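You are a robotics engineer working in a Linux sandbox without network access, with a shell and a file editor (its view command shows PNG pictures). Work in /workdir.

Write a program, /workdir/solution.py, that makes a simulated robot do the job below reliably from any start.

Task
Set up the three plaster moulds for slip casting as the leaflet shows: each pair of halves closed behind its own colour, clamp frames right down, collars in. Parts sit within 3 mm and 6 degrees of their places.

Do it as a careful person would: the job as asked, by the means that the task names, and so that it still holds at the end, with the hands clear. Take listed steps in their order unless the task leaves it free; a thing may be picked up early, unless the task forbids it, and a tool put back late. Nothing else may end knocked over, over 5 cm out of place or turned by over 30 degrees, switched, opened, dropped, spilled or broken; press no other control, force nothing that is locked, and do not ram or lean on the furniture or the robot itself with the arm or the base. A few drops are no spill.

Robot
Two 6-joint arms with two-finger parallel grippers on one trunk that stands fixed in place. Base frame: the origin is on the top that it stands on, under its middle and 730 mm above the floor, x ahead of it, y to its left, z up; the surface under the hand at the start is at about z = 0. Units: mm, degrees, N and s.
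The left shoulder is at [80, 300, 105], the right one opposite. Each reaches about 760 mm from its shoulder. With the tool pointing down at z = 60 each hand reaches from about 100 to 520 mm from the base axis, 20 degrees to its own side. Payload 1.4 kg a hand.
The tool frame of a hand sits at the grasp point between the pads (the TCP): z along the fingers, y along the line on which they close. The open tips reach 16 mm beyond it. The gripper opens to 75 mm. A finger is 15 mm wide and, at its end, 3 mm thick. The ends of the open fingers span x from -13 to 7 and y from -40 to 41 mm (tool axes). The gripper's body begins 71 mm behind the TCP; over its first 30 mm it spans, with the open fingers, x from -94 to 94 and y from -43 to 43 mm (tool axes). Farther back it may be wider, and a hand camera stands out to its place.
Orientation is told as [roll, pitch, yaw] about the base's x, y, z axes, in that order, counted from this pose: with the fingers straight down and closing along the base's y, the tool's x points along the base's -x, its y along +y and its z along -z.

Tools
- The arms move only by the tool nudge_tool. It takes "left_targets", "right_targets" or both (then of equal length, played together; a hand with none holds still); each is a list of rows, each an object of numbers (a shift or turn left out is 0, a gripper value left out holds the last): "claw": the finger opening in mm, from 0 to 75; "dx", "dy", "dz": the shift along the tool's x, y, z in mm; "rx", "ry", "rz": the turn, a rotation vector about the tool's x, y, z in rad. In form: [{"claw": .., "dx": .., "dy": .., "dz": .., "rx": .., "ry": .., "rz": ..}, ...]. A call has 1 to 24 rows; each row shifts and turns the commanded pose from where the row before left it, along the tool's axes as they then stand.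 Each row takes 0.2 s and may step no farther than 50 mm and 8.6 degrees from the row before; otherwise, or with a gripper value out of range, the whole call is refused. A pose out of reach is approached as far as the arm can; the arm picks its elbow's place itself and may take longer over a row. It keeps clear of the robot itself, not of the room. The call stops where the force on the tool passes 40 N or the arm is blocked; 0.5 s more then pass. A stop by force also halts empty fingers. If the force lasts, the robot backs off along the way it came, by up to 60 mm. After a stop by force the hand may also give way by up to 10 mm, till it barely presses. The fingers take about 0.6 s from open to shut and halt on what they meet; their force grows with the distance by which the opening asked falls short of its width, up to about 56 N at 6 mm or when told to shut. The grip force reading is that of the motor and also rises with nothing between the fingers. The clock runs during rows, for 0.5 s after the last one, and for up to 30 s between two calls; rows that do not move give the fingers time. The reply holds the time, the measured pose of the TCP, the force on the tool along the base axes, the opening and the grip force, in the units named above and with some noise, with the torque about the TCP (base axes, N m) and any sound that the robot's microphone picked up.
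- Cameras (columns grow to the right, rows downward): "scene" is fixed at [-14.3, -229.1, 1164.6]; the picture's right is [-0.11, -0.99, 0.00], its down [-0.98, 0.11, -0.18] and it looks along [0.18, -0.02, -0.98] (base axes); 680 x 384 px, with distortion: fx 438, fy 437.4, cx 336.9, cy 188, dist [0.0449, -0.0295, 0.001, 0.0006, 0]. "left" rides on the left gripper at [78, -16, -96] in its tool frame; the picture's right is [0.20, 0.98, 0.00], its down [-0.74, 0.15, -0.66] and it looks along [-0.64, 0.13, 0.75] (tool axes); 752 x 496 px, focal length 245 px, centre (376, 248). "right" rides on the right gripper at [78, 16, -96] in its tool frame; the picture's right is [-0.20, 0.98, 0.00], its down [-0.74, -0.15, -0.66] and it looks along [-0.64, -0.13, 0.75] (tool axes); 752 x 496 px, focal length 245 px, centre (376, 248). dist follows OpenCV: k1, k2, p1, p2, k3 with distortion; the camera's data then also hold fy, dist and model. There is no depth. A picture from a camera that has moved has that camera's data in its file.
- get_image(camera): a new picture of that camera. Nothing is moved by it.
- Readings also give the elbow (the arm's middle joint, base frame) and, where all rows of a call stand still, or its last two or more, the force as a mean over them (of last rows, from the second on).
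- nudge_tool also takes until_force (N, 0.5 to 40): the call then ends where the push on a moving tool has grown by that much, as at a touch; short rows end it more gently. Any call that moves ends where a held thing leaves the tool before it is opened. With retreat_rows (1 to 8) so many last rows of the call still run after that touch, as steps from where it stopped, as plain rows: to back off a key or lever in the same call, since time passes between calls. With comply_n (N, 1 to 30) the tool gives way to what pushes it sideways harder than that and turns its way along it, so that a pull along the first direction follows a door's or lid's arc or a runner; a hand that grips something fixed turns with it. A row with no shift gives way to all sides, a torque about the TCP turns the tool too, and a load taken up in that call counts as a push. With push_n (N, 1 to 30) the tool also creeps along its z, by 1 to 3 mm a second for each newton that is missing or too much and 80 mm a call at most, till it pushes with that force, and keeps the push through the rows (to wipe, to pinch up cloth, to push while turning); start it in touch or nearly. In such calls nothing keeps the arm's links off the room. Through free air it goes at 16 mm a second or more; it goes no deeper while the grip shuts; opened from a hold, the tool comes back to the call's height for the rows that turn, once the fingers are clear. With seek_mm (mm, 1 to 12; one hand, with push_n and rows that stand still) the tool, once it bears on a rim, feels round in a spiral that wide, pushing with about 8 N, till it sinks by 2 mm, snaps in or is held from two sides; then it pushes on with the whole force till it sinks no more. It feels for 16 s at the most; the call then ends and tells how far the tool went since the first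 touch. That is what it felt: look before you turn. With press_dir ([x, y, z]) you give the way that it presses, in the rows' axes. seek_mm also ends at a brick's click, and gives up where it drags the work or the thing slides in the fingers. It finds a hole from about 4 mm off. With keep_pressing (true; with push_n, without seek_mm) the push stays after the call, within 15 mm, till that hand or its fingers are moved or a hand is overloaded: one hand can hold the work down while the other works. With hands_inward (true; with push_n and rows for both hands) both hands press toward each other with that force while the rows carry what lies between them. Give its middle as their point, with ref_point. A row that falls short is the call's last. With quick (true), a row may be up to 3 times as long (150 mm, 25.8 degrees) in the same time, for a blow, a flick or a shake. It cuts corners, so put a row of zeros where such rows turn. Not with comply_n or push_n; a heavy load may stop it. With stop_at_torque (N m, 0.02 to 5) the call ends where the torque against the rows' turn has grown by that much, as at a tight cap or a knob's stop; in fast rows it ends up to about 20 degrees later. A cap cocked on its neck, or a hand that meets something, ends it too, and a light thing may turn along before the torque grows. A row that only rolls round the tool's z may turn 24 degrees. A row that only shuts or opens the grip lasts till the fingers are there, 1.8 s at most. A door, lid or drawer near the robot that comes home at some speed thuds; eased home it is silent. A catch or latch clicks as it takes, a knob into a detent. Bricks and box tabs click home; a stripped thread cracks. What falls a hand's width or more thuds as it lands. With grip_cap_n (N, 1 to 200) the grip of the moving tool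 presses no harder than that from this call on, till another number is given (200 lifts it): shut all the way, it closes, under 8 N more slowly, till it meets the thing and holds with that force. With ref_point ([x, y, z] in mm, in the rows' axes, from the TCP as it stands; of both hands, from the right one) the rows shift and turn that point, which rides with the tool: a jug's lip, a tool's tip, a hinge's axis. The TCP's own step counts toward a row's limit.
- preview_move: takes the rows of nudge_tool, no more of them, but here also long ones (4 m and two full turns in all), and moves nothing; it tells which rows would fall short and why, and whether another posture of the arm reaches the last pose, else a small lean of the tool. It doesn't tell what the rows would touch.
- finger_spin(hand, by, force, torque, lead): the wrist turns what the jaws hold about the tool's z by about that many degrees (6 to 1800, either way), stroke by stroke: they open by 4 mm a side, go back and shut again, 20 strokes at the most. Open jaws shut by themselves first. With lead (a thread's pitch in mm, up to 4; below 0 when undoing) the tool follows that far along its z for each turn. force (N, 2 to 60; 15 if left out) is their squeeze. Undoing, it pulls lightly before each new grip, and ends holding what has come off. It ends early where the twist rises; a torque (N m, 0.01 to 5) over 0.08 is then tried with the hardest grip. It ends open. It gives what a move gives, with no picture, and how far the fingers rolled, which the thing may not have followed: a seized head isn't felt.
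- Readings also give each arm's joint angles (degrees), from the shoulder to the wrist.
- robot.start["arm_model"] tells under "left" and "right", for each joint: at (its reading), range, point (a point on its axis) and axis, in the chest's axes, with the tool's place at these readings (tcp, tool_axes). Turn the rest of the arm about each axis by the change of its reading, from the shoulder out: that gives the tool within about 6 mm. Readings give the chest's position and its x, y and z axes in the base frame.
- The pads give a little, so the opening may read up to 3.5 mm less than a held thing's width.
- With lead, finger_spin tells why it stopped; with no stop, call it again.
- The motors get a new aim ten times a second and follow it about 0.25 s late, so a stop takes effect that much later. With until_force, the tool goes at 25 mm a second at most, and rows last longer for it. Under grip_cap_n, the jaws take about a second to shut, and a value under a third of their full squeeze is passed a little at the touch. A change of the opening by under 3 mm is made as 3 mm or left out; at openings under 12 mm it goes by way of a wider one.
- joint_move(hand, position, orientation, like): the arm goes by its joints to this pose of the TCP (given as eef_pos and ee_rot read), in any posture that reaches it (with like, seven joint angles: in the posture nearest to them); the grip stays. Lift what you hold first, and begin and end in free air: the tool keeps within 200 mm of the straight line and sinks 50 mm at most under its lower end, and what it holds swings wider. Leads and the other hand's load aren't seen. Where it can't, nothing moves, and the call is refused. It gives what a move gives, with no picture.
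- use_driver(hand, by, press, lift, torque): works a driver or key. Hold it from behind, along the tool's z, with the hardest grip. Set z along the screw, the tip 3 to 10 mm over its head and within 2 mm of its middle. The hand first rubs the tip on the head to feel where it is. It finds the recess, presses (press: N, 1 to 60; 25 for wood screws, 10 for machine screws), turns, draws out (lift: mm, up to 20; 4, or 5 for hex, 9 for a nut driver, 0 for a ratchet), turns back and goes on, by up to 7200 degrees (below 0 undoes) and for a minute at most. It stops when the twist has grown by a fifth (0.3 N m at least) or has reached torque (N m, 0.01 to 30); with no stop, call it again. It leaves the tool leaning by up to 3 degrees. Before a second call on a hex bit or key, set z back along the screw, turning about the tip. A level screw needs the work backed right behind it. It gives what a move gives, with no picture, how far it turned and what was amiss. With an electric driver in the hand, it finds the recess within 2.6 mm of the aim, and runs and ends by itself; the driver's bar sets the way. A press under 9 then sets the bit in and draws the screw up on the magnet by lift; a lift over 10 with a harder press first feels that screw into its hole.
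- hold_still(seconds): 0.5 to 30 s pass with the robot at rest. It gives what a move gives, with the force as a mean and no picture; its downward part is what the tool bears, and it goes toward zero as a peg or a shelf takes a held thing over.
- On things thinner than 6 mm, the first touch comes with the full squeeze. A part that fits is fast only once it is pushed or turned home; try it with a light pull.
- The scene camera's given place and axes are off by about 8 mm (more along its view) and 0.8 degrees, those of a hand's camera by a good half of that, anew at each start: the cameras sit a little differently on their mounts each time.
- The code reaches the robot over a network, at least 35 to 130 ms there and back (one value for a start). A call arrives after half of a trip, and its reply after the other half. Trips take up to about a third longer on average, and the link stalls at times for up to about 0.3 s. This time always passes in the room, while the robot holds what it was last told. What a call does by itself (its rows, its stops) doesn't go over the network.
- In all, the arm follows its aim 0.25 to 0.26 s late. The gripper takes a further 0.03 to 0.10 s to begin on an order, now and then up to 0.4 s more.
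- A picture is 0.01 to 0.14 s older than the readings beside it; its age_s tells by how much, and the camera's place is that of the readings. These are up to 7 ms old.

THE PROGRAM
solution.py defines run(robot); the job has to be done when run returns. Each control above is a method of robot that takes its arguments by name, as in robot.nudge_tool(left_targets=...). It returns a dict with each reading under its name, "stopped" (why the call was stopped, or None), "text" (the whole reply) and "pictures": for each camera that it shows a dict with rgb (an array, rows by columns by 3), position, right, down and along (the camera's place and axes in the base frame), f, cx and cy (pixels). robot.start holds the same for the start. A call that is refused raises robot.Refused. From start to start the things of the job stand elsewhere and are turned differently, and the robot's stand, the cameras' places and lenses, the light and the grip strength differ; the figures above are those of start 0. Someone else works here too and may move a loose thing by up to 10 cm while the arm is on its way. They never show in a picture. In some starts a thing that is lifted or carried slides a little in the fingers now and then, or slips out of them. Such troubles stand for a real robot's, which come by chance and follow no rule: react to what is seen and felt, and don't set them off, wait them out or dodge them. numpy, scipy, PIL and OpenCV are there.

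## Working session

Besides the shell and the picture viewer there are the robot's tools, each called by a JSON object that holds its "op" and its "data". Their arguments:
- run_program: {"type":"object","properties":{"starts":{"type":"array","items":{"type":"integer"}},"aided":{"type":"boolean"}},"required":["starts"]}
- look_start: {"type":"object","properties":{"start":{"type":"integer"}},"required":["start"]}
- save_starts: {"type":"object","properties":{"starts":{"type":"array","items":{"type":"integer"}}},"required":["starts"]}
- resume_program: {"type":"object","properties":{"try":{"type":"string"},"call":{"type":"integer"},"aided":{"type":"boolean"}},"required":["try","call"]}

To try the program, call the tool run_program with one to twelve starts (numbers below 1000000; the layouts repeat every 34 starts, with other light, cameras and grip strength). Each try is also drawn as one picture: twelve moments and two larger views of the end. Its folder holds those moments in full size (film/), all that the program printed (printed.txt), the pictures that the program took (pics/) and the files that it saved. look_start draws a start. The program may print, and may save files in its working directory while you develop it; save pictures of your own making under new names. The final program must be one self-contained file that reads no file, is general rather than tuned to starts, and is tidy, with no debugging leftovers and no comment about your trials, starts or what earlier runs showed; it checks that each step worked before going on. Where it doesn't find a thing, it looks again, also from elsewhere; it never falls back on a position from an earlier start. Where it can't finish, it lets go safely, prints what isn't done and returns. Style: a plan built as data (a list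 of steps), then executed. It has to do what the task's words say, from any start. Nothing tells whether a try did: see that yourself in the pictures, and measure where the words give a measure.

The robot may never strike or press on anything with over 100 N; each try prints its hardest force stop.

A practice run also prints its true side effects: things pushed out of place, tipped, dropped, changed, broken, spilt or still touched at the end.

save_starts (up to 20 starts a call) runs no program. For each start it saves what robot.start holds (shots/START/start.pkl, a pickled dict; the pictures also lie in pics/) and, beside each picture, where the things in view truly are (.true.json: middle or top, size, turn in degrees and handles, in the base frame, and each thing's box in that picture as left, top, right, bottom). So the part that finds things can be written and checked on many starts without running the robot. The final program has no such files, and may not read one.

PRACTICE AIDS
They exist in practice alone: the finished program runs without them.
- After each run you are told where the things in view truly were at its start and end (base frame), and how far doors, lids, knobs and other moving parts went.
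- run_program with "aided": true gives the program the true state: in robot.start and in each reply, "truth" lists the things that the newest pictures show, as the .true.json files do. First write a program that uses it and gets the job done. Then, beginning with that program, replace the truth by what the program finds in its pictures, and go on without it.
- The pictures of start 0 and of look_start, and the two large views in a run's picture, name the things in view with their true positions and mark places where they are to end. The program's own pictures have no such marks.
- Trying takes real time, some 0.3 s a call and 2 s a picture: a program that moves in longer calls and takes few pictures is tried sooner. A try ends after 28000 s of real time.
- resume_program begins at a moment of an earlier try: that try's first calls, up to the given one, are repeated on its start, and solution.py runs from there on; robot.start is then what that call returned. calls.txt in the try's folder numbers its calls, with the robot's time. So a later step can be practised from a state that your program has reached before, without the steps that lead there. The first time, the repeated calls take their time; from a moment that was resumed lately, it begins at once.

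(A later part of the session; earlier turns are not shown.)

```bash
cd /workdir; cat src/g_plan.py
```

```text
# ---------------------------------------------------------------- grips, obstacles and routes

BITE = np.array([0, 0, 10.0])     # the point between the fingertips that a grip is aimed by (tool axes)


def surface(solids, spacing):
    """Points that cover the surfaces of convex solids."""
    points = []
    for corners in solids:
        for a, b, c in corners[ConvexHull(corners).simplices]:
            count = math.ceil(2 * max(norm(a - b), norm(a - c), norm(b - c)) / spacing)
            i, j = np.triu_indices(count + 1)
            points.append(a + np.outer(i / count, b - a) + np.outer(1 - j / count, c - a))
    points = np.vstack([*solids, *points])
    firsts = np.unique(np.round(points / spacing), axis=0, return_index=True)[1]
    return np.unique(np.vstack([*solids, points[firsts]]), axis=0)


@functools.cache
def hand_points(opening):
    """Points on the fingers, the gripper's body, its motor and its camera (tool axes)."""
    solids = gripper_solids(opening)
    body = [box((-88, 11), (-48, 48), (-106, -68)), box((8, 93), (-30, 30), (-125, -81)),
            drum([(36, -215), (36, -106)], 8) - 45 * X]
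    return np.vstack([surface(solids[0:10:5], 5), surface(solids[1:5] + solids[6:10], 13), surface(body, 20)])


@functools.cache
def shape_points(shape):
    return surface(shape.corners, 9)


FETCH = 2.0                       # the cost of a grip that will do to fetch a thing, but not to fit it


@dataclass(eq=False)
class Grip:
    pose: np.ndarray          # the tool in the thing's axes
    width: float
    cost: float

    @property
    def opening(self):
        return self.width + 15


def grip_at(point, lean, flip, width, cost=0.0, across=Y, up=Z):
    """The fingers close across one of the thing's axes; the hand comes from another and leans about the first."""
    turn = np.column_stack([np.cross(across, up), across, up]) @ turns(1, lean * DEG) @ TOOL_DOWN
    turn = turn @ turns(2, flip * math.pi)
    return Grip(pose(np.asarray(point, float) - turn @ BITE, turn), width, cost)


def half_grips(height):
    found, step = [], height - SHOULDER
    for lean, flip in itertools.product(range(-180, 180, 10), (0, 1)):
        if abs(lean) <= 50:
            found += [grip_at((x, 0, step - 8), lean, flip, 56, cost) for x, cost in ((-14, 0), (-19, 0.2))]
        if abs(lean) >= 40:
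            found.append(grip_at((-14 + 3 * np.sign(lean), 0, step - 9), lean, flip, 56, 0.1))
        if abs(lean) in (0, 30, 50, 60, 90, 120, 140):
            cost = 0.6 if 50 <= abs(lean) <= 60 else FETCH
            found.append(grip_at((-12.5 + np.sign(lean), 0, height - 10), lean, flip, 50, cost))
    for side, flip, lean in itertools.product((-1, 1), (0, 1), range(-40, 41, 20)):
        found.append(grip_at((-12.5, 17 * side, height - 11), lean, flip, 25, FETCH, -X))
        found += [grip_at((x, 19 * side, height / 2), lean, flip, height, FETCH, Z, up)
                  for x, up in ((-11, X), (-15, -X)) if height < 60]
    return found + [grip_at((-14, 22 * side, step - 9), lean * side, side < 0, 30, FETCH, -X)
                    for side in (-1, 1) for lean in (42, 46, 50, 70, 90)]


@functools.cache
def grips(shape):
    top, leans = shape.outline[:, 2].max(), range(-40, 41, 10)
    if shape in PAIR_SHAPES.values():
        return [grip_at((0, 0, top - 10), lean, flip, 50, across=-X) for lean in leans for flip in (0, 1)]
    if shape in HALF_SHAPES.values():
        return half_grips(top)
    width, heights, middle, offsets = {FOOT_SHAPE: (56, (15, 18), 7, (-17, 17)),
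                                       FRAME_SHAPE: (58, (9.5, 13), 8, (-17, 17)),
                                       COLLAR_SHAPE: (42, (17, 20), 14, ())}[shape]
    found = [grip_at((0, 0, height + abs(lean) / 12), lean, 0, width, cost)
             for lean in leans for height, cost in zip(heights, (0, 0.8))]
    found += [grip_at((x, 0, heights[0] + abs(lean) / 12 - 2), lean, 0, width, FETCH)
              for lean in range(-60, 61, 15) for x in offsets]
    steep = [side * lean for side in (-1, 1) for lean in (45, 50, 70, 90, 110, 130, 135, 140, 160)] + [180]
    return found + [grip_at((0, 0, heights[0] if abs(lean) < 60 else middle), lean, 0, width, 0.5) for lean in steep]


def overhang(grip, shape, below):
    """How far the fingers stand out over a half's parting face, below some height."""
    points = apply(grip.pose, hand_points(grip.width))
    return points[points[:, 2] < below, 0].max(initial=-99)


def raster(solids, step, heights):
    """Raises a height map to the tops of convex solids."""
    for corners in solids:
        planes = ConvexHull(corners).equations
        low = np.maximum((corners.min(0)[:2] - CORNER) // step, 0).astype(int)
        high = np.minimum((corners.max(0)[:2] - CORNER) // step + 2, heights.shape).astype(int)
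        if (high > low).all():
            cells = CORNER + step * (low + np.moveaxis(np.indices(high - low), 0, -1))
            slope = np.where(np.abs(planes[:, 2]) < 1e-4, 1e-4, planes[:, 2])
            levels = -(cells @ planes[:, :2].T + planes[:, 3] - 0.5) / slope
            top, bottom = levels[..., slope > 0].min(-1), levels[..., slope < 0].max(-1)
            patch = heights[low[0]:high[0], low[1]:high[1]]
            np.maximum(patch, np.where(top >= bottom, top, 0), out=patch)
    return heights


class Terrain:
    """Height maps of what the hand has to keep clear of, each with a wider margin than the one before."""
    STEP, MARGINS, COSTS = 2.0, (0, 2, 6, 12), (np.inf, 9.0, 3.0, 0.6, 0.0)

    def __init__(self, sight, without=(), resting_arm=None):
        def heights(solids):
            return raster(solids, self.STEP, np.zeros(EXTENT * int(CELL / self.STEP), np.float32))

        def placed(things):
            return [apply(thing.pose, corners) for thing in things for corners in thing.shape.corners]

        things = [thing for thing in sight.world.things if thing not in without and not thing.absent]
        floors = [thing for thing in things if thing.shape in (BOARD_SHAPE, BED_SHAPE)]
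        self.floor = heights(placed(floors) + [base_solids(arm.linkage)[1] for arm in sight.world.arms])
        self.parts = heights(placed(set(things) - set(floors) - {sight.leaflet}))
        fixed = placed([sight.leaflet]) + TRUNK + [base_solids(arm.linkage)[0] for arm in sight.world.arms]
        if resting_arm:
            fixed += robot_solids(resting_arm.linkage, resting_arm.q)
            fixed.append(apply(sight.world.tool(resting_arm), box((-95, 95), (-65, 65), (-130, 16))))
        fixed = grown(heights(fixed), 4)
        cloth = cv2.resize(sight.cloth, self.floor.shape[::-1], interpolation=cv2.INTER_NEAREST)
        self.maps = []
        for margin in self.MARGINS:
            solid = np.maximum(grown(np.maximum(self.parts, fixed), margin // 2), grown(cloth, min(6, 2 * margin - 12)))
            self.maps.append(np.maximum(grown(self.floor, 1) + 0.5 + margin / 8, solid + margin * (solid > 0)))
        self.wide = grown(self.maps[1], 18)

    def at(self, heights, points):
        cells = np.clip((points[..., :2] - CORNER) / self.STEP + 0.5, 0, np.array(heights.shape) - 1).astype(int)
        return heights[cells[..., 0], cells[..., 1]]

    def cost(self, tools, points):
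        """For each pose of the tool, the cost of how near the points (tool axes) come to anything."""
        there = points @ tools[:, :3, :3].transpose(0, 2, 1) + tools[:, None, :3, 3]
        return np.take(self.COSTS, sum((there[..., 2] > self.at(heights, there)).all(1) for heights in self.maps))

    def spares_arm(self, linkage, postures):
        """Whether the forearm stays clear in each posture."""
        points = linkage.chain(postures)[0]
        there = np.linspace(points[:, 1], points[:, 2], 7, axis=1)
        return (there[..., 2] - 38 > self.at(self.wide, there)).all(1)


def grown(heights, cells):
    return cv2.dilate(heights, disc(cells)) if cells >= 0 else cv2.erode(heights, disc(-cells))


def upward(tools):
    """The way that comes nearest to straight up and still runs along the pads."""
    closing = tools[..., :3, 1]
    return unit(Z - closing * closing[..., 2:])


def raised(tools, by):
    higher = tools.copy()
    higher[..., :3, 3] += upward(tools) * by
    return higher


def reading(world, arm, tools):
    """About the postures in which the arm truly takes these poses."""
    offsets, _, stand = world.errors[arm.hand][:3]
    return arm.linkage.solve(pose(arm.linkage.base) @ inv(stepped(pose(arm.linkage.base), stand)) @ tools) - offsets


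def headroom(world, arm, postures, points):
    """In each posture, how far the points (tool axes) are read to stay from the trunk and from the arms' stands."""
    tools = arm.linkage.tool(postures)
    there, gaps = points @ tools[:, :3, :3].transpose(0, 2, 1) + tools[:, None, :3, 3], []
    for base, plate in [(0 * X, 0), *((other.linkage.base, 80) for other in world.arms)]:
        x, y, z = np.moveaxis(there - base, -1, 0)
        gaps.append(np.sqrt(x ** 2 + y ** 2 + np.maximum(0, z - 122) ** 2) - 18)
        gaps.append(np.sqrt(x ** 2 + np.maximum(0, np.abs(y) - plate) ** 2 + np.maximum(0, z - 24) ** 2))
    return np.min(gaps, (0, 2))


def shunning(arm, tools):
    """The cost of poses like those that did not work out."""
    return sum(2.5 * (((tools[:, :3, :3] * tool[:3, :3]).sum((1, 2)) > 1 + 2 * math.cos(13 * DEG))
                      & (np.linalg.norm(tools[:, :3, 3] - tool[:3, 3], axis=1) < 15)) for tool in arm.shunned)


def reach_cost(world, arm, tools, rise):
    """How awkward it is for an arm to take these poses and to rise from them; half of the rise is a must."""
    low, high = reading(world, arm, tools), reading(world, arm, raised(tools, rise))
    room, spare = arm.linkage.room(low) / DEG, arm.linkage.room(high) / DEG + 2
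    with np.errstate(invalid="ignore"):
        cost = (1 + tools[..., 2, 2]) * 5 + np.maximum(0, 12 - np.minimum(room, spare)) / 6 + np.maximum(0, 4 - spare)
        return np.where((room > 4) & (room + spare > 8), cost + np.maximum(0, 2.2 - low[..., 2] / (20 * DEG)), np.inf)


@dataclass
class Move:
    """One pick and the placement that follows it."""
    arm: Arm
    grip: Grip
    twin: np.ndarray          # which of the thing's like sides the grip is counted from
    goal: np.ndarray          # where the thing ends, counted from that side
    final: bool
    cost: float


@dataclass
class Holds:
    """The ways to hold a thing at a place."""
    place: np.ndarray
    costs: np.ndarray         # by arm, side and grip
    vetted: set = field(default_factory=set)


class Router:
    """Finds the cheapest chain of grips that takes a thing to a goal, setting it down on the way if need be.

    A daring one lets the hand come very near to other things, and sets a thing down as aslant as it lies.
    """
    RELAY = 4.0

    def __init__(self, sight, thing, risk, daring=False):
        self.sight, self.world, self.thing, self.shape = sight, sight.world, thing, thing.shape
        self.risk, self.daring = risk, daring
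        self.terrain, self.grips = Terrain(sight, thing.members), grips(thing.shape)
        self.twins = thing.shape.twins[::2 if len(thing.shape.twins) > 4 else 1]
        self.sides = self.twins[:, None] @ np.array([grip.pose for grip in self.grips])
        self.rise = 30 + self.shape.radius / 2
        points = apply(thing.pose, shape_points(thing.shape))
        sunk = np.clip((self.terrain.at(self.terrain.floor, points) - points[:, 2]).max() - 0.5, 0, 8)
        self.first = Holds(thing.pose, self.costs(shifted(thing.pose, sunk * Z), self.terrain))
        self.stops = None

    def reach(self, places, open_=True):
        """Costs by place, arm, side and grip, as far as the arms' reach goes."""
        tools = places[:, None, None] @ self.sides
        own = np.array([grip.cost for grip in self.grips])
        costs = np.full((len(places), 2) + self.sides.shape[:2], np.inf)
        for i, arm in enumerate(self.world.arms):
            near = (tools[..., 2, 2] < -0.45) & (np.linalg.norm(tools[..., :3, 3] - arm.linkage.base, axis=-1) < 640)
            costs[:, i][near & open_] = reach_cost(self.world, arm, tools[near & open_], self.rise)
        return costs + own / 2

    def costs(self, place, terrain, least=15):
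        """Costs by arm, side and grip of holding the thing at a place, with some headroom at least."""
        costs = self.reach(place[None])[0]
        for g in np.flatnonzero(np.isfinite(costs).any((0, 1))):
            tools, points = place @ self.sides[:, g], hand_points(self.grips[g].opening)
            nearness = np.maximum(terrain.cost(tools, points), terrain.cost(raised(tools, 25), points))
            costs[:, :, g] += np.where(nearness <= terrain.COSTS[2 - self.daring], nearness, np.inf)
        for own, arm in zip(costs, self.world.arms):
            open_ = np.isfinite(own)
            tools = place @ self.sides[open_]
            postures = reading(self.world, arm, tools)
            gaps = headroom(self.world, arm, postures, hand_points(70)[::3])
            own[open_] += np.where(terrain.spares_arm(arm.linkage, postures) & (gaps > least),
                                   np.maximum(0, 70 - gaps) / 8 + shunning(arm, tools), np.inf)
        return costs

    def lay_out_stops(self):
        """Poses in which the thing could be set down on free, level ground: as it lies now, or more upright."""
        terrain, shape = self.terrain, self.shape
        spots = np.column_stack([GRID[::7, ::7].reshape(-1, 2), np.zeros(GRID[::7, ::7].size // 2)])
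        depth = on_board(self.sight.board.pose, spots)
        spots[:, 2] = BOARD * (depth > 0)
        taken = grown(np.maximum(terrain.floor, terrain.maps[1] - 2), int(shape.radius / 2) + 6)
        spots = spots[(terrain.at(taken, spots) < spots[:, 2] + 1.5) & (np.abs(depth) > shape.radius) & (depth > -130)
                      & (spots[:, 0] > 90) & (np.hypot(spots[:, 0], spots[:, 1]) > 170)
                      & np.all([np.linalg.norm(spots - arm.linkage.base, axis=1) > 160 for arm in self.world.arms], 0)]
        now, stops, table = shape.up(self.thing.pose), [], []
        ups = [up for up in shape.ups + shape.tumbles
               if up[2] > now[2] + 0.1 or (self.twins[:, :3, :3] @ up @ now).max() > 0.96]
        for up in ups + [self.thing.pose[2, :3]] * self.daring:
            for yaw in range(0, 360 // len(self.twins) if abs(up[2]) > 0.99 else 360, 20):
                place = resting(shape, up, yaw * DEG)
                lowest = [[(hand_points(grip.width) @ tool[2, :3]).min() + tool[2, 3]
                           for grip, tool in zip(self.grips, side)] for side in place @ self.sides]
                stops.append(np.array([shifted(place, spot) for spot in spots]).reshape(-1, 4, 4))
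                table.append(self.reach(stops[-1], np.array(lowest) > 0.8).min(2).reshape(-1, 2 * len(self.grips)))
        self.stops, self.table, self.checked = np.vstack(stops), np.vstack(table), {}
        self.detours = np.linalg.norm(self.stops[:, :2, 3] - self.thing.pose[:2, 3], axis=1) / 1000

    def vet(self, holds, hold):
        """Adds the risk of meeting the robot's own body to a hold's cost, once; tells whether there is any."""
        i, g = divmod(hold, len(self.grips))
        index = i, holds.costs[i, :, g].argmin(), g
        if index in holds.vetted:
            return False
        holds.vetted.add(index)
        risk = self.risk(self.world.arms[i], holds.place @ self.sides[index[1:]], self.grips[g].opening)
        holds.costs[index] += risk
        return risk > 0

    def cheapest(self, last):
        """The cheapest chain of holds and stops, and its cost."""
        start, end = self.first.costs.min(1).ravel(), last.costs.min(1).ravel()
        if (start + end).min() <= start.min() + end.min() + self.RELAY:
            return [int((start + end).argmin())], (start + end).min()
        if self.stops is None:
            self.lay_out_stops()
        return self.search(start, end)

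    def route(self, last):
        """The first move of the cheapest chain that ends with one of these holds; None if there is none."""
        while True:
            chain, cost = self.cheapest(last)
            if not np.isfinite(cost):
                return None
            if not (self.vet(self.first, chain[0]) or self.vet(last, chain[-1])):
                break
        i, g = divmod(chain[0], len(self.grips))
        end = last if len(chain) == 1 else self.checked[chain[1]]
        return Move(self.world.arms[i], self.grips[g], self.twins[self.first.costs[i, :, g].argmin()],
                    end.place @ self.twins[end.costs[i, :, g].argmin()], len(chain) == 1, float(cost))

    def stop(self, index):
        return Holds(self.stops[index], self.costs(self.stops[index], self.terrain, 65))

    def refuge(self, move, away=0):
        """The nearest good place, so far away at least, to set the thing down from a move's grip; or None."""
        self.lay_out_stops()
        i, g = self.world.arms.index(move.arm), self.grips.index(move.grip)
        estimates, best = self.table[:, i * len(self.grips) + g] + 3 * self.detours, (np.inf, None)
        estimates[self.detours < away / 1000] = np.inf
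        for stop in np.argsort(estimates)[:40]:
            if estimates[stop] >= best[0]:
                break
            costs = self.stop(stop).costs[i, :, g] + 3 * self.detours[stop]
            if costs.min() < best[0]:
                best = costs.min(), self.stops[stop] @ self.twins[costs.argmin()]
        return best[1]

    def removal(self):
        """A move that takes the thing out of the way; None if there is none."""
        move = self.route(self.first)
        place = move and self.refuge(move, 70)
        return None if place is None else replace(move, goal=place, final=False)

    def search(self, start, end):
        """The cheapest chain of grips and stops; a stop is checked for obstacles once a chain passes it."""
        while True:
            holds, rests = [start], []
            for _ in range(4 if len(self.stops) else 0):
                rests.append((holds[-1] + self.table).min(1) + self.detours + self.RELAY)
                holds.append((rests[-1][:, None] + self.table).min(0))
            totals = np.array(holds) + end
            count, grip = np.unravel_index(totals.argmin(), totals.shape)
            chain = [int(grip)]
            for level in reversed(range(count)):
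                stop = int((rests[level] + self.table[:, chain[0]]).argmin())
                chain = [int((holds[level] + self.table[stop]).argmin()), stop] + chain
            fresh = set(chain[1::2]) - set(self.checked)
            if not fresh or not np.isfinite(totals.min()):
                return chain, totals.min()
            for stop in fresh:
                self.checked[stop] = self.stop(stop)
                self.table[stop] = self.checked[stop].costs.min(1).ravel()


def aloft(linkage, q, height, inward=1.0):
    """A posture like q, but with the hand at least so high; it leans outward as far as that needs."""
    tool, swing = linkage.tool(q), turns(2, q[0])
    place = tool[:3, 3] + Z * max(0, height - tool[2, 3])
    out = (place - linkage.base) @ swing[:, 0]
    tries = [pose(place - swing[:, 0] * (out - min(out, max(170, out * inward)) + nearer),
                  rot(-swing[:, 1] * lean * DEG) @ tool[:3, :3])
             for nearer in (0, 40, 80, 130) for lean in (0, 5, 10, 15, 20, 25, 30, 40, 55, 70)]
    postures = linkage.solve(np.array(tries))
    return postures[np.argmax(linkage.room(postures) > 3 * DEG)]


def transits(world, terrain, arm, goal, points, lowest=0):
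    """Paths to the goal posture that are safe for the points (tool axes); the low and clear ones come first."""
    linkage, error = arm.linkage, inv(arm.linkage.tool(arm.link)) @ world.tool(arm)
    ways, tight = itertools.product((1.0, 0.6), (0, 70, 95, 120, 145, 170, 200, 230, 270)), []
    for inward, height in sorted(ways, key=lambda way: way[1] < lowest):
        path = [aloft(linkage, q, height, inward) for q in (arm.link, goal) if height] + [goal]
        if inward < 1:
            path = [aloft(linkage, arm.link, height), *path[:-1], aloft(linkage, goal, height), goal]
        knots = [arm.link, *path]
        postures = np.vstack([np.linspace(a, b, 2 + int(np.abs(b - a).max() / (3 * DEG)))
                              for a, b in zip(knots, knots[1:])])
        if all(linkage.room(q) > 0 for q in path) and terrain.spares_arm(linkage, postures).all():
            tools = linkage.tool(postures) @ error
            ways = tools[:, None, :3, 3] - tools[[0, -1], :3, 3]
            ends, aside = (np.linalg.norm(ways[..., :axes], axis=2).min(1) for axes in (3, 2))
            tools[:, 2, 3] -= np.clip(ends / 4 - 2, -2, 12)
            costs = terrain.cost(tools, points)
            costs[(aside < 10) & np.isfinite(costs)] = 0      # straight over its ends, a path has no choice
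            costs = np.where((ends < 25) & np.isinf(costs), 2 + (aside > 10) * 10, costs)
            if not costs.any():
                yield path
            elif np.isfinite(costs).all():
                tight.append((costs.max() + costs.mean(), path))
    yield from (path for _, path in sorted(tight, key=lambda option: option[0]))


def lookout(linkage, swing, out, height, lean, roll):
    """A posture high over the table; swing and roll count toward the arm's own side."""
    side = np.sign(linkage.base[1])
    turn = turns(2, side * swing * DEG)
    q = linkage.solve(pose(linkage.base + turn @ (out, 0, height), turn @ turns(1, -lean * DEG) @ TOOL_DOWN))
    return np.r_[q[:5], side * roll * DEG]


def viewpoints(world, terrain, spot, count, arms):
    """Arms and postures from which a hand camera sees a spot well, each from another side."""
    options = []
    for arm in arms:
        family = np.array([lookout(arm.linkage, swing, out, *level, roll)
                           for swing in range(-105, 106, 15) for out in range(170, 411, 60)
                           for level in ((200, 14), (160, 8), (160, 25)) for roll in range(-110, 111, 55)])
        family = family[arm.linkage.room(family) > 3 * DEG]
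        tools = arm.linkage.tool(family + world.errors[arm.hand][0])
        rays = spot - (tools @ arm.mount)[:, :3, 3]
        own = (rays[:, None] @ tools[:, :3, :3])[:, 0]
        good = (np.abs(np.arctan2(-own[:, 0], own[:, 2]) - 21 * DEG) < 9 * DEG) & (np.abs(own[:, 1]) < 0.4 * own[:, 2])
        if good.any():
            good[good] = (terrain.cost(tools[good] - 15 * np.outer(np.eye(4)[2], np.eye(4)[3]), hand_points(75)) == 0) \
                & terrain.spares_arm(arm.linkage, family[good])
        options += [(arm, q, ray) for q, ray in zip(family[good], rays[good])]
    chosen = []
    while options and len(chosen) < count:
        options.sort(key=lambda o: norm(o[2]) - 250 * min([angle(o[2], c[2]) for c in chosen] + [0.7]))
        chosen.append(options.pop(0))
    return [(arm, q) for arm, q, _ in chosen]
```

```bash
cd /workdir; sed -n 175,260p runs/023_start244/log.txt | cut -c1-330; grep "out of reach, appr" runs/023_start244/log.txt | cut -c60-400
```

```text
travel left [array([371., -87., 120.]), array([251., 491., 205.]), array([251., 491., 205.])]
  drive l 24 t175.1 F [2 1 1] w75.0 behind [-0.4 -1.   0.2  0.2 -0.9  0.3] h [ 1 -1  1  1 -1  1] 
== risk left [169.   6.  46.] [-0. -0. -1.] 0
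== DO foot of the red mould left True 2.60 [ 43. 145.  12.] 0 56
travel left [array([248., 491., 202.]), array([ 33., 134., 120.]), array([ 33., 134.,  93.])]
  drive l 36 t184.0 F [ 0 -1  1] w71.1 behind [ 0.3  0.2  0.4 -0.2  0.2  1.1] h [-1 -1  1 -1  1  1] 
look 53 foot:77 bed:91
confirm 0.78 1.07
steer [-0.5 -2.2 -41.0 0.3 0.3 -0.2] [  0.5    2.11   8.13 -10.08   0.41   0.67] 
  drive l 8 t186.5 F [-1  0  1] w71.1 behind [-0.1  0.4  1.  -0.6  0.8  0.3] h [ 1  1  1 -1  1  1] 
look 54 foot:81 bed:98
confirm 0.82 1.15
aligned [-1.2 2.4 -1.4 0.2 0.2 0.1]
steer [-1.2 2.3 -24.5 0.2 0.2 0.1] [-0.44  1.46  4.88 -6.3   0.27 -0.53] 
  drive l 7 t188.8 F [ 0 -1  2] w70.9 behind [-0.4  0.5  1.1 -0.   0.8 -0.7] h [-1  1  1 -1  1 -1] 
look 55 foot:79 bed:98
confirm 0.79 1.04
steer [0.2 5.5 -3.5 1.0 0.1 0.2] [ 0.    1.35  0.    0.66  0.62 -0.3 ] 
  drive l 5 t190.1 F [ 0 -1  2] w70.9 behind [-0.3  1.4  0.8  1.3  1.2 -0.8] h [0 0 0 0 0 0] left hand out of reach, approached as far as the arm can: row 2 (row 2: the arm would meet the robot's body; short by 6.0 mm and 2.0 degrees)
== TROUBLE the left arm was stopped: out of reach
  drive l 7 t192.1 F [ 0  0 -1] w71.1 behind [-0.4 -0.9 -2.1  0.  -0.2 -0.4] h [ 0 -1 -1  1  0  0] 
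travel left [array([ 33., 136., 120.]), array([251., 491., 205.]), array([251., 491., 205.])]
  drive l 35 t201.2 F [-2 -2 -2] w75.0 behind [-0.   0.9 -1.1  0.3  0.2 -0.9] h [ 1  1 -1  1 -1 -1] 
== risk left [ 41. 144.  26.] [-0. -0. -1.] 0
== DO foot of the red mould left True 2.70 [ 41. 144.  12.] 0 56
travel left [array([247., 492., 204.]), array([ 35., 134., 120.]), array([ 35., 134.,  94.])]
  drive l 22 t206.7 F [ 0 -1  0] w71.1 behind [-0.  -0.5  0.8 -0.9 -0.1 -0.3] h [-1 -1  1 -1  1 -1] 
look 56 foot:88 bed:95 board:69
confirm 0.89 1.32
steer [4.7 -1.3 -39.3 0.3 -0.0 -0.4] [ 1.38  2.3   7.74 -9.69 -0.04  1.76] 
  drive l 7 t209.0 F [0 0 0] w71.1 behind [ 0.6  0.1  0.4 -0.4  0.4  0.9] h [ 1  1  1 -1  1  1] 
look 57 foot:85 bed:97 board:77
confirm 0.85 1.24
aligned [1.9 -1.0 1.5 -0.4 -0.4 -0.1]
steer [1.9 -1.1 -21.7 -0.4 -0.4 -0.1] [ 0.15  1.49  4.18 -6.14 -0.34  0.28] 
  drive l 6 t211.1 F [ 0 -1  3] w70.9 behind [-0.2  0.4  1.2  0.2 -0.8  0.4] h [ 1  1  1 -1 -1  1] 
look 58 foot:86 bed:97 board:79
confirm 0.86 1.20
steer [-1.9 7.1 -3.4 1.5 0.0 -0.2] [0.   1.62 0.   1.06 0.23 0.37] 
  drive l 5 t212.2 F [ 0 -2  4] w70.9 behind [0.1 2.  0.9 1.6 0.8 1. ] h [0 0 0 0 0 0] left hand out of reach, approached as far as the arm can: row 1 (row 1: the arm would meet the robot's body; short by 3.0 mm and 1.0 degrees)
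== TROUBLE the left arm was stopped: out of reach
  drive l 7 t214.4 F [-1  1 -1] w71.1 behind [ 0.2 -0.9 -1.9  0.1  0.3  0.1] h [ 1 -1 -1  1  0  1] 
travel left [array([ 39., 136., 120.]), array([251., 491., 205.]), array([251., 491., 205.])]
  drive l 21 t220.3 F [-2 -2 -2] w75.0 behind [ 0.3  0.7  0.1  0.3 -0.4  0.9] h [ 1  1 -1  1 -1  1] 
== risk left [ 45. 144.  27.] [-0.4  0.  -0.9] 0
== risk left [170.   8.  46.] [-0.2 -0.3 -0.9] 0
== DO foot of the red mould left True 4.20 [ 41. 144.  12.] 20 56
travel left [array([251., 492., 209.]), array([ 41., 129., 120.]), array([ 41., 129.,  93.])]
  drive l 36 t229.4 F [1 0 1] w71.1 behind [ 0.2  0.   0.6 -0.8  1.3  0.8] h [-1 -1  1 -1  1  1] 
look 59 foot:83
confirm 0.83 1.22
steer [-3.0 -1.1 -39.8 -0.5 0.5 1.1] [ -0.6    0.61   8.8  -10.57   0.62  -1.82] 
  drive l 7 t231.8 F [0 0 2] w71.1 behind [-0.4  0.4  0.7 -0.7  0.9 -0.7] h [-1  1  1 -1  1 -1] 
look 60 foot:85
confirm 0.86 1.23
aligned [-0.9 -0.7 0.5 -0.2 0.2 -0.0]
steer [-0.9 -0.9 -21.0 -0.2 0.2 -0.0] [-0.22  1.36  4.16 -5.85  0.17 -0.25] 
  drive l 5 t233.7 F [0 0 2] w70.9 behind [-0.5  0.2  1.3 -0.3  0.6 -0.7] h [-1  1  1 -1  1 -1] 
look 61 foot:81
confirm 0.81 1.07
steer [-0.8 4.3 -2.8 0.6 0.1 0.1] [0.   1.22 0.   0.58 0.24 0.06] 
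  drive l 5 t234.9 F [0 0 3] w70.9 behind [-0.3  1.6  0.8  1.2  0.8 -0.6] h [0 0 0 0 0 0] left hand out of reach, approached as far as the arm can: row 2 (row 2: the arm would meet the robot's body; short by 6.0 mm and 2.0 degrees)
== TROUBLE the left arm was stopped: out of reach
  drive l 7 t236.9 F [-1 -1 -1] w71.1 behind [-0.2 -1.  -1.5 -0.3 -0.1  0.3] h [ 1 -1 -1  1  0  1] 
travel left [array([ 40., 133., 120.]), array([251., 491., 205.]), array([251., 491., 205.])]
  drive l 35 t246.0 F [ 0 -2 -1] w75.0 behind [ 0.1  0.5 -1.   0.3  0.  -0.4] h [ 1  1 -1  1 -1 -1] 
== risk left [ 37. 145.  27.] [ 0.3 -0.  -0.9] 0
== DO foot of the red mould left True 4.30 [ 41. 145.  12.] 20 56
travel left [array([249., 492., 204.]), array([ 27., 136., 120.]), array([ 27., 136.,  92.])]
  drive l 24 t251.9 F [ 0 -2  0] w71.1 behind [-0.3 -0.7  0.8 -0.6 -1.3 -0.4] h [-1 -1  1 -1 -1 -1] 
look 62 foot:94 bed:95 board:77
confirm 0.94 1.46
steer [4.5 -2.4 -37.4 -0.0 -0.2 -1.4] [ 1.52  1.02  8.01 -9.99 -0.26  3.06] 
  drive l 6 t254.0 F [0 0 1] w71.1 behind [-0.2  0.4  0.7 -0.3 -0.7  0.2] h [ 1  1  1 -1 -1  1] 
look 63 foot:93 bed:96 board:86
confirm 0.93 1.42
aligned [-1.3 1.0 0.0 0.3 0.1 -0.1]
steer [-1.3 1.0 -21.5 0.3 0.1 -0.1] [-0.44  1.61  4.13 -5.38  0.14 -0.28] 
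  drive l 6 t256.2 F [ 0 -1  3] w70.9 behind [0.3 0.7 1.1 0.2 0.6 0.7] h [-1  1  1 -1  1  1] 
look 64 foot:93 bed:96 board:79
confirm 0.94 1.29
steer [1.6 5.8 -3.5 1.5 -0.2 0.6] [ 0.    1.43  0.    0.98 -0.02 -0.69] 
  drive l 5 t257.4 F [ 0 -2  4] w70.9 behind [ 0.1  1.7  0.9  1.4  0.6 -0.9] h [0 0 0 0 0 0] left hand out of reach, approached as far as the arm can: row 2 (row 2: the arm would meet the robot's body; short by 6.0 mm and 2.0 degrees)
== TROUBLE the left arm was stopped: out of reach
  drive l 7 t259.4 F [ 1 -1 -2] w71.1 behind [ 0.1 -1.  -1.8 -0.6  0.   0.7] h [ 1 -1 -1  1  0  1] 
== DO foot of the red mould left True 4.70 [ 41. 144.  12.] 0 56
8  1.3  1.2 -0.8] h [0 0 0 0 0 0] left hand out of reach, approached as far as the arm can: row 2 (row 2: the arm would meet the robot's body; short by 6.0 mm and 2.0 degrees)
.6 0.8 1. ] h [0 0 0 0 0 0] left hand out of reach, approached as far as the arm can: row 1 (row 1: the arm would meet the robot's body; short by 3.0 mm and 1.0 degrees)
1.2  0.8 -0.6] h [0 0 0 0 0 0] left hand out of reach, approached as far as the arm can: row 2 (row 2: the arm would meet the robot's body; short by 6.0 mm and 2.0 degrees)
9  1.4  0.6 -0.9] h [0 0 0 0 0 0] left hand out of reach, approached as far as the arm can: row 2 (row 2: the arm would meet the robot's body; short by 6.0 mm and 2.0 degrees)
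   1.2  1.2 -0.6] h [0 0 0 0 0 0] left hand out of reach, approached as far as the arm can: row 2 (row 2: the arm would meet the robot's body; short by 8.0 mm and 2.0 degrees)
   1.4 -1.1  0.9] h [0 0 0 0 0 0] left hand out of reach, approached as far as the arm can: row 2 (row 2: the arm would meet the robot's body; short by 8.0 mm and 3.0 degrees)
9  1.   1.3 -1.9] h [0 0 0 0 0 0] left hand out of reach, approached as far as the arm can: row 1 (row 1: the arm would meet the robot's body; short by 5.0 mm and 2.0 degrees)
9  1.5 -0.8 -0.5] h [0 0 0 0 0 0] left hand out of reach, approached as far as the arm can: row 2 (row 2: the arm would meet the robot's body; short by 6.0 mm and 2.0 degrees)
   1.5  1.  -0. ] h [0 0 0 0 0 0] left hand out of reach, approached as far as the arm can: row 2 (row 2: the arm would meet the robot's body; short by 6.0 mm and 2.0 degrees)
1.2  1.6 -0.8] h [0 0 0 0 0 0] left hand out of reach, approached as far as the arm can: row 2 (row 2: the arm would meet the robot's body; short by 8.0 mm and 3.0 degrees)
1.1 -0.6 -0.1] h [0 0 0 0 0 0] left hand out of reach, approached as far as the arm can: row 3 (row 3: the arm would meet the robot's body; short by 4.0 mm and 0.0 degrees)
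1  1.7  0.7 -0.5] h [0 0 0 0 0 0] left hand out of reach, approached as far as the arm can: row 2 (row 2: the arm would meet the robot's body; short by 3.0 mm and 1.0 degrees)
```

View /workdir/runs/023_start244/film.png

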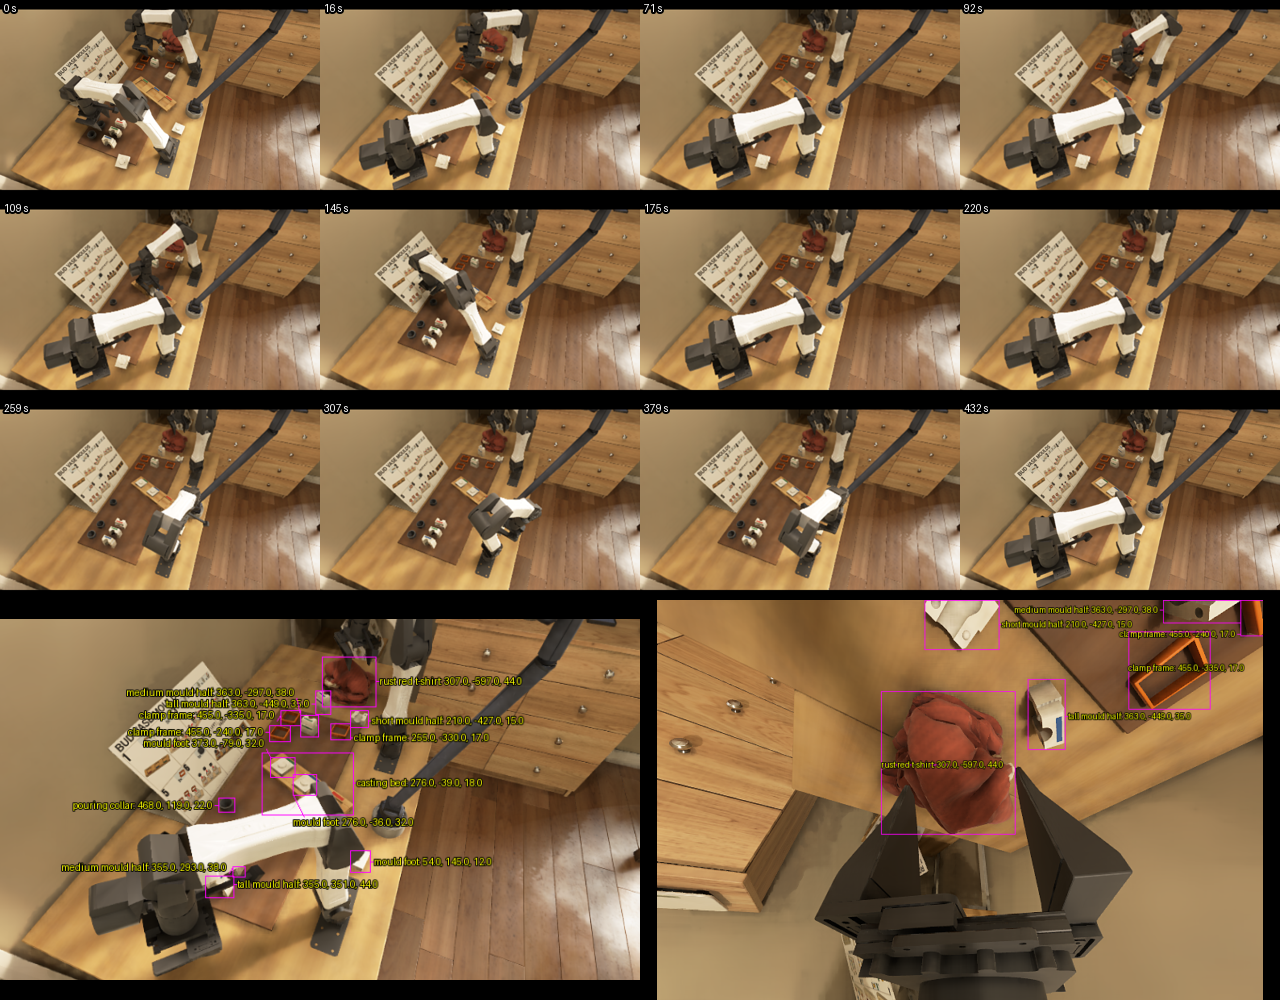

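View /workdir/runs/023_start248/film.png

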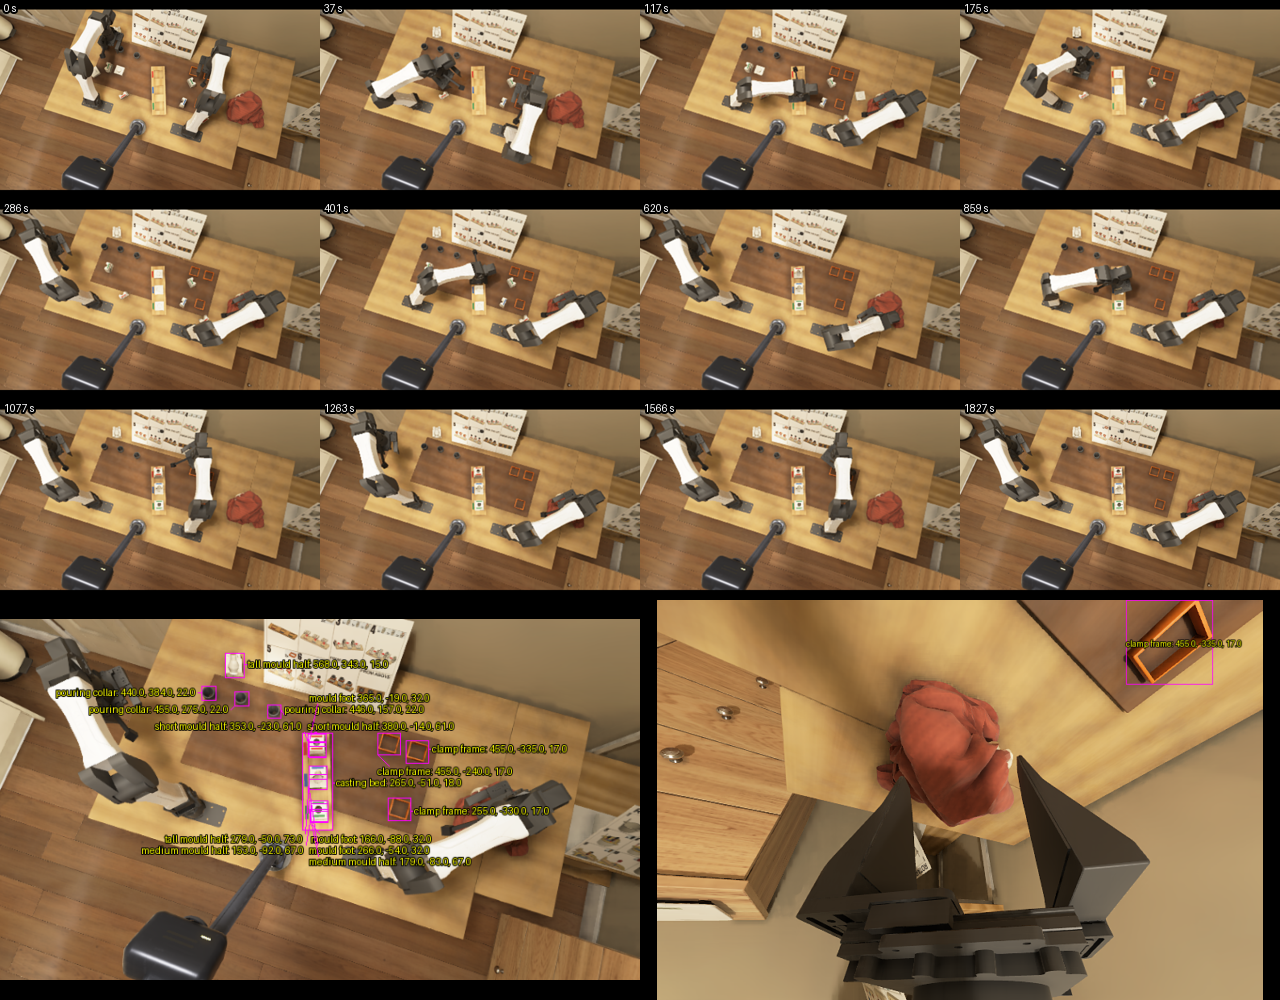

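```bash
cd /workdir; export OMP_NUM_THREADS=1; cat common.py; cat vw.py; sed -n 1,94p src/d_arm.py; python vw.py 023_start244 55,58,61,64,67,70 full 3
```

```text
exec(open('/workdir/dev.py').read())
def mk(name):
    if 'half' in name: return HALF_SHAPES[{'short':'red','mediu':'green','tall ':'blue'}[name[:5]]]
    return {'casting bed':BED_SHAPE,'mould foot':FOOT_SHAPE,'clamp frame':FRAME_SHAPE,'pouring collar':COLLAR_SHAPE,'mould parts board':BOARD_SHAPE}.get(name)
def tpose(t,s):
    c=s.centre.copy()
    if 'half' in t['name']: c[0]=-12.5
    R=rot(Z*(t['yaw']+(180 if 'half' in t['name'] else 90 if 'board' in t['name'] else 0))*DEG)
    return pose(np.array(t['centre'])-R@c,R)
class Stub:
    def __init__(s,start): s.start=start
def survey_run(r):
    d=pickle.load(open(r+'/log.pkl','rb'));st=d['start'];st['pictures']={h:loadpic(f'{r}/pics/000_{h}.png') for h in HANDS}
    fs=sorted(glob.glob(r+'/pics/*t.png'))[2:]
    return Stub(st),list(zip(fs,d['log']))
BYNAME={x.name:x for x in [*WANTED,BOARD_SHAPE,LEAFLET_SHAPE,*PAIR_SHAPES.values()]}
class Replay:
    def __init__(s,run):
        s.r=r=glob.glob(f'/workdir/runs/{run}*')[0];s.d=d=pickle.load(open(r+'/log.pkl','rb'));st=d['start'];st['pictures']={h:loadpic(f'{r}/pics/000_{h}.png') for h in HANDS}
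        s.arms=[Arm(Stub(st),h) for h in HANDS];s.V={v['n']:v for v in d['views']}
        s.fs=[f for f in sorted(glob.glob(r+'/pics/*t.png'),key=lambda f:int(os.path.basename(f).split('_')[0])) if not os.path.basename(f).startswith('000')]
    def scene(s,k):
        sc=s.d['scenes'][k];W=World(s.arms);W.errors={h:e.copy() for h,e in sc['errors'].items()};S=Sight(None,W);W.covariance*=0.02
        for n,T in sc['things']: W.add(BYNAME[n],T,spread(1,1))
        S.board,S.leaflet=W.things[:2];S.cloth=s.d['scenes'][0]['H'];return W,S
    def view(s,n,opening=75):
        v=s.V[n];a=s.arms[HANDS.index(v['hand'])];a.q,a.lash,a.opening=v['q'],v['lash'],opening;w=View(a,loadpic(s.fs[n]));w.camera=v['camera'];w.n=n;return w
def desc(shape,T): return '%s(%d,%d,%d up%s)'%(shape.name,*apply(T,shape.centre),T[2,:3].round(2))
# vw.py run n1,n2,.. [radius|full] [cols] [raw]: overlay of logged fits -> v/a.png
import sys
exec(open('/workdir/common.py').read())
r=glob.glob(f'/workdir/runs/{sys.argv[1]}*')[0];d=pickle.load(open(r+'/log.pkl','rb'));fs=[f for f in sorted(glob.glob(r+'/pics/*t.png'),key=lambda f:int(os.path.basename(f).split('_')[0])) if not os.path.basename(f).startswith('000')]
names={x.name:x for x in [*WANTED,BOARD_SHAPE,*PAIR_SHAPES.values()]};V={v['n']:v for v in d['views']};ims=[];ns=[int(x) for x in sys.argv[2].split(',')]
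R=sys.argv[3] if len(sys.argv)>3 else '110';cols=int(sys.argv[4]) if len(sys.argv)>4 else 2;mode=sys.argv[5] if len(sys.argv)>5 else 'fit'
for n in ns:
    v=V[n];p=Picture(loadpic(fs[n]));items=[(names[f[0]],f[4] if mode=='post' else f[1]) for f in v['fits']]+[(names[a],T) for a,T in v['load']]
    if R=='full': x0,y0,x1,y1=0,0,752,496;sc=1400/cols/752
    else:
        c=p.pixels(apply(inv(v['mount']),[[0,0,22]]))[0];k=int(R);x0,y0=(c-k).astype(int);x1,y1=x0+2*k,y0+2*k;sc=1400/cols/2/k
    im=np.array(Image.fromarray(p.rgb).crop((x0,y0,x1,y1)).resize((round((x1-x0)*sc),round((y1-y0)*sc)),Image.BICUBIC))
    for i,(s,T) in enumerate(items if mode!='raw' else []):
        for q in p.edges(s,T,[it for j,it in enumerate(items) if j!=i and it[0] is not BOARD_SHAPE])[1]:
            cv2.circle(im,tuple(np.round(((q-(x0,y0)+0.5)*sc-0.5)*4).astype(int).tolist()),5 if sc>1.5 else 2,(255,0,255) if i>=len(v['fits']) else (0,255,255),-1,cv2.LINE_AA,2)
    ims.append(np.ascontiguousarray(im[::-1,::-1]))
sheet(ims,'/workdir/v/a.png',cols,[str(n) for n in ns])


# ---------------------------------------------------------------- the arms

JOINTS = [0, 1, 3, 4, 5, 6]
ZERO = np.array([0, 0, 0, 0, 90, 0]) * DEG
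STRETCHED = 24 * DEG              # with the elbow any straighter, the arm can't be trusted to go where it is told
LEAST_REVERSAL = np.array([0.1, 0.15, 0.15, 0.1, 0.12, 0.3]) * DEG
SHYNESS = np.array([0, 0, 0, 0.08, 0.12, 0.08]) * DEG     # a wrist joint that turns back had better fall short


def turns(axis, angles):
    """Rotation matrices about one of the base axes, for an array of angles."""
    c, s = np.cos(angles), np.sin(angles)
    i, j = (axis + 1) % 3, (axis + 2) % 3
    matrices = np.zeros(np.shape(angles) + (3, 3))
    matrices[..., axis, axis] = 1
    matrices[..., i, i], matrices[..., j, j], matrices[..., j, i], matrices[..., i, j] = c, c, s, -s
    return matrices


class Linkage:
    """An arm's geometry. Its joints: swing, shoulder, elbow, wrist pitch, wrist tilt and roll."""

    def __init__(self, model, chest):
        points, axes = np.array(model["point"])[JOINTS] + chest, np.array(model["axis"])[JOINTS]
        tool = np.array(model["tool_axes"]).T
        mirror = np.sign(axes[0, 2])
        self.signs = np.array([mirror, 1, 1, 1, mirror, mirror])
        q = self.joints(model["at"])
        self.limits = np.sort((np.array(model["range"])[JOINTS].T * DEG - ZERO) * self.signs, axis=0)
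        self.limits[0, 2] = max(self.limits[0, 2], STRETCHED)
        self.base = points[0] * (1, 1, 0)
        flat = (points - self.base) @ turns(2, q[0])
        self.shoulder = flat[1] * (1, 0, 1)
        pitches = turns(1, np.cumsum(q[1:4]))
        self.links = [(flat[i + 2] - flat[i + 1]) @ pitches[i] * keep
                      for i, keep in enumerate([(0, 0, 1), (1, 0, 1), (0, 0, 1)])]
        wrist = self.base + turns(2, q[0]) @ (self.shoulder + sum(p @ link for p, link in zip(pitches, self.links)))
        self.tip = (np.array(model["tcp"]) + chest - wrist) @ tool * (1, 0, 1)

    def joints(self, reading):
        return (np.array(reading)[JOINTS] * DEG - ZERO) * self.signs

    def chain(self, q):
        """The shoulder, elbow and two wrist points, and the tool's pose; q may hold many postures."""
        swing = turns(2, q[..., 0])
        points = [self.base + swing @ self.shoulder]
        for i, link in enumerate(self.links):
            frame = swing @ turns(1, q[..., 1:i + 2].sum(-1))
            points.append(points[-1] + frame @ link)
        tool = np.zeros(q.shape[:-1] + (4, 4))
        tool[..., :3, :3] = frame @ turns(0, q[..., 4]) @ turns(2, q[..., 5])
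        tool[..., :3, 3], tool[..., 3, 3] = points[-1] + tool[..., :3, :3] @ self.tip, 1
        return np.stack(points, -2), tool

    def tool(self, q):
        return self.chain(q)[1]

    def jacobian(self, q):
        """The tool's step for a turn of each joint."""
        points, tool = self.chain(q)
        swing = turns(2, q[0])
        axes = np.array([Z, swing[:, 1], swing[:, 1], swing[:, 1], swing @ turns(1, q[1:4].sum())[:, 0], tool[:3, 2]])
        return np.vstack([np.cross(axes, tool[:3, 3] - np.vstack([self.base, points, points[-1]])).T, axes.T])

    def solve(self, tool):
        """The posture for a pose of the tool (or many); not a number where it is too far."""
        turn = tool[..., :3, :3]
        wrist = tool[..., :3, 3] - turn @ self.tip - self.base
        swing = np.arctan2(wrist[..., 1], wrist[..., 0])
        rest = turns(2, -swing) @ turn
        pitch = np.arctan2(rest[..., 0, 2], rest[..., 2, 2]) % (2 * math.pi)
        upper, fore, last = (norm(link) for link in self.links)
        out = np.hypot(wrist[..., 0], wrist[..., 1]) - last * np.sin(pitch) - self.shoulder[0]
        up = wrist[..., 2] - last * np.cos(pitch) - self.shoulder[2]
        with np.errstate(invalid="ignore"):
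            bend = np.arccos((out ** 2 + up ** 2 - upper ** 2 - fore ** 2) / (2 * upper * fore))
        shoulder = np.arctan2(out, up) - np.arctan2(fore * np.sin(bend), upper + fore * np.cos(bend))
        elbow = bend - math.atan2(self.links[1][0], self.links[1][2])
        return np.stack([swing, shoulder, elbow, pitch - shoulder - elbow, np.arcsin(-rest[..., 1, 2].clip(-1, 1)),
                         np.arctan2(rest[..., 1, 0], rest[..., 1, 1])], -1)

    def room(self, q):
        """How far a posture stays from the ends of the joints; below zero where it can't be taken."""
        return np.nan_to_num(np.minimum(q - self.limits[0], self.limits[1] - q).min(-1), nan=-1.0)


def as_rows(tools):
    return [dict(zip(("dx", "dy", "dz", "rx", "ry", "rz"), map(float, offset(np.eye(4), inv(a) @ b))))
            for a, b in zip(tools, tools[1:])]


class Arm:
```

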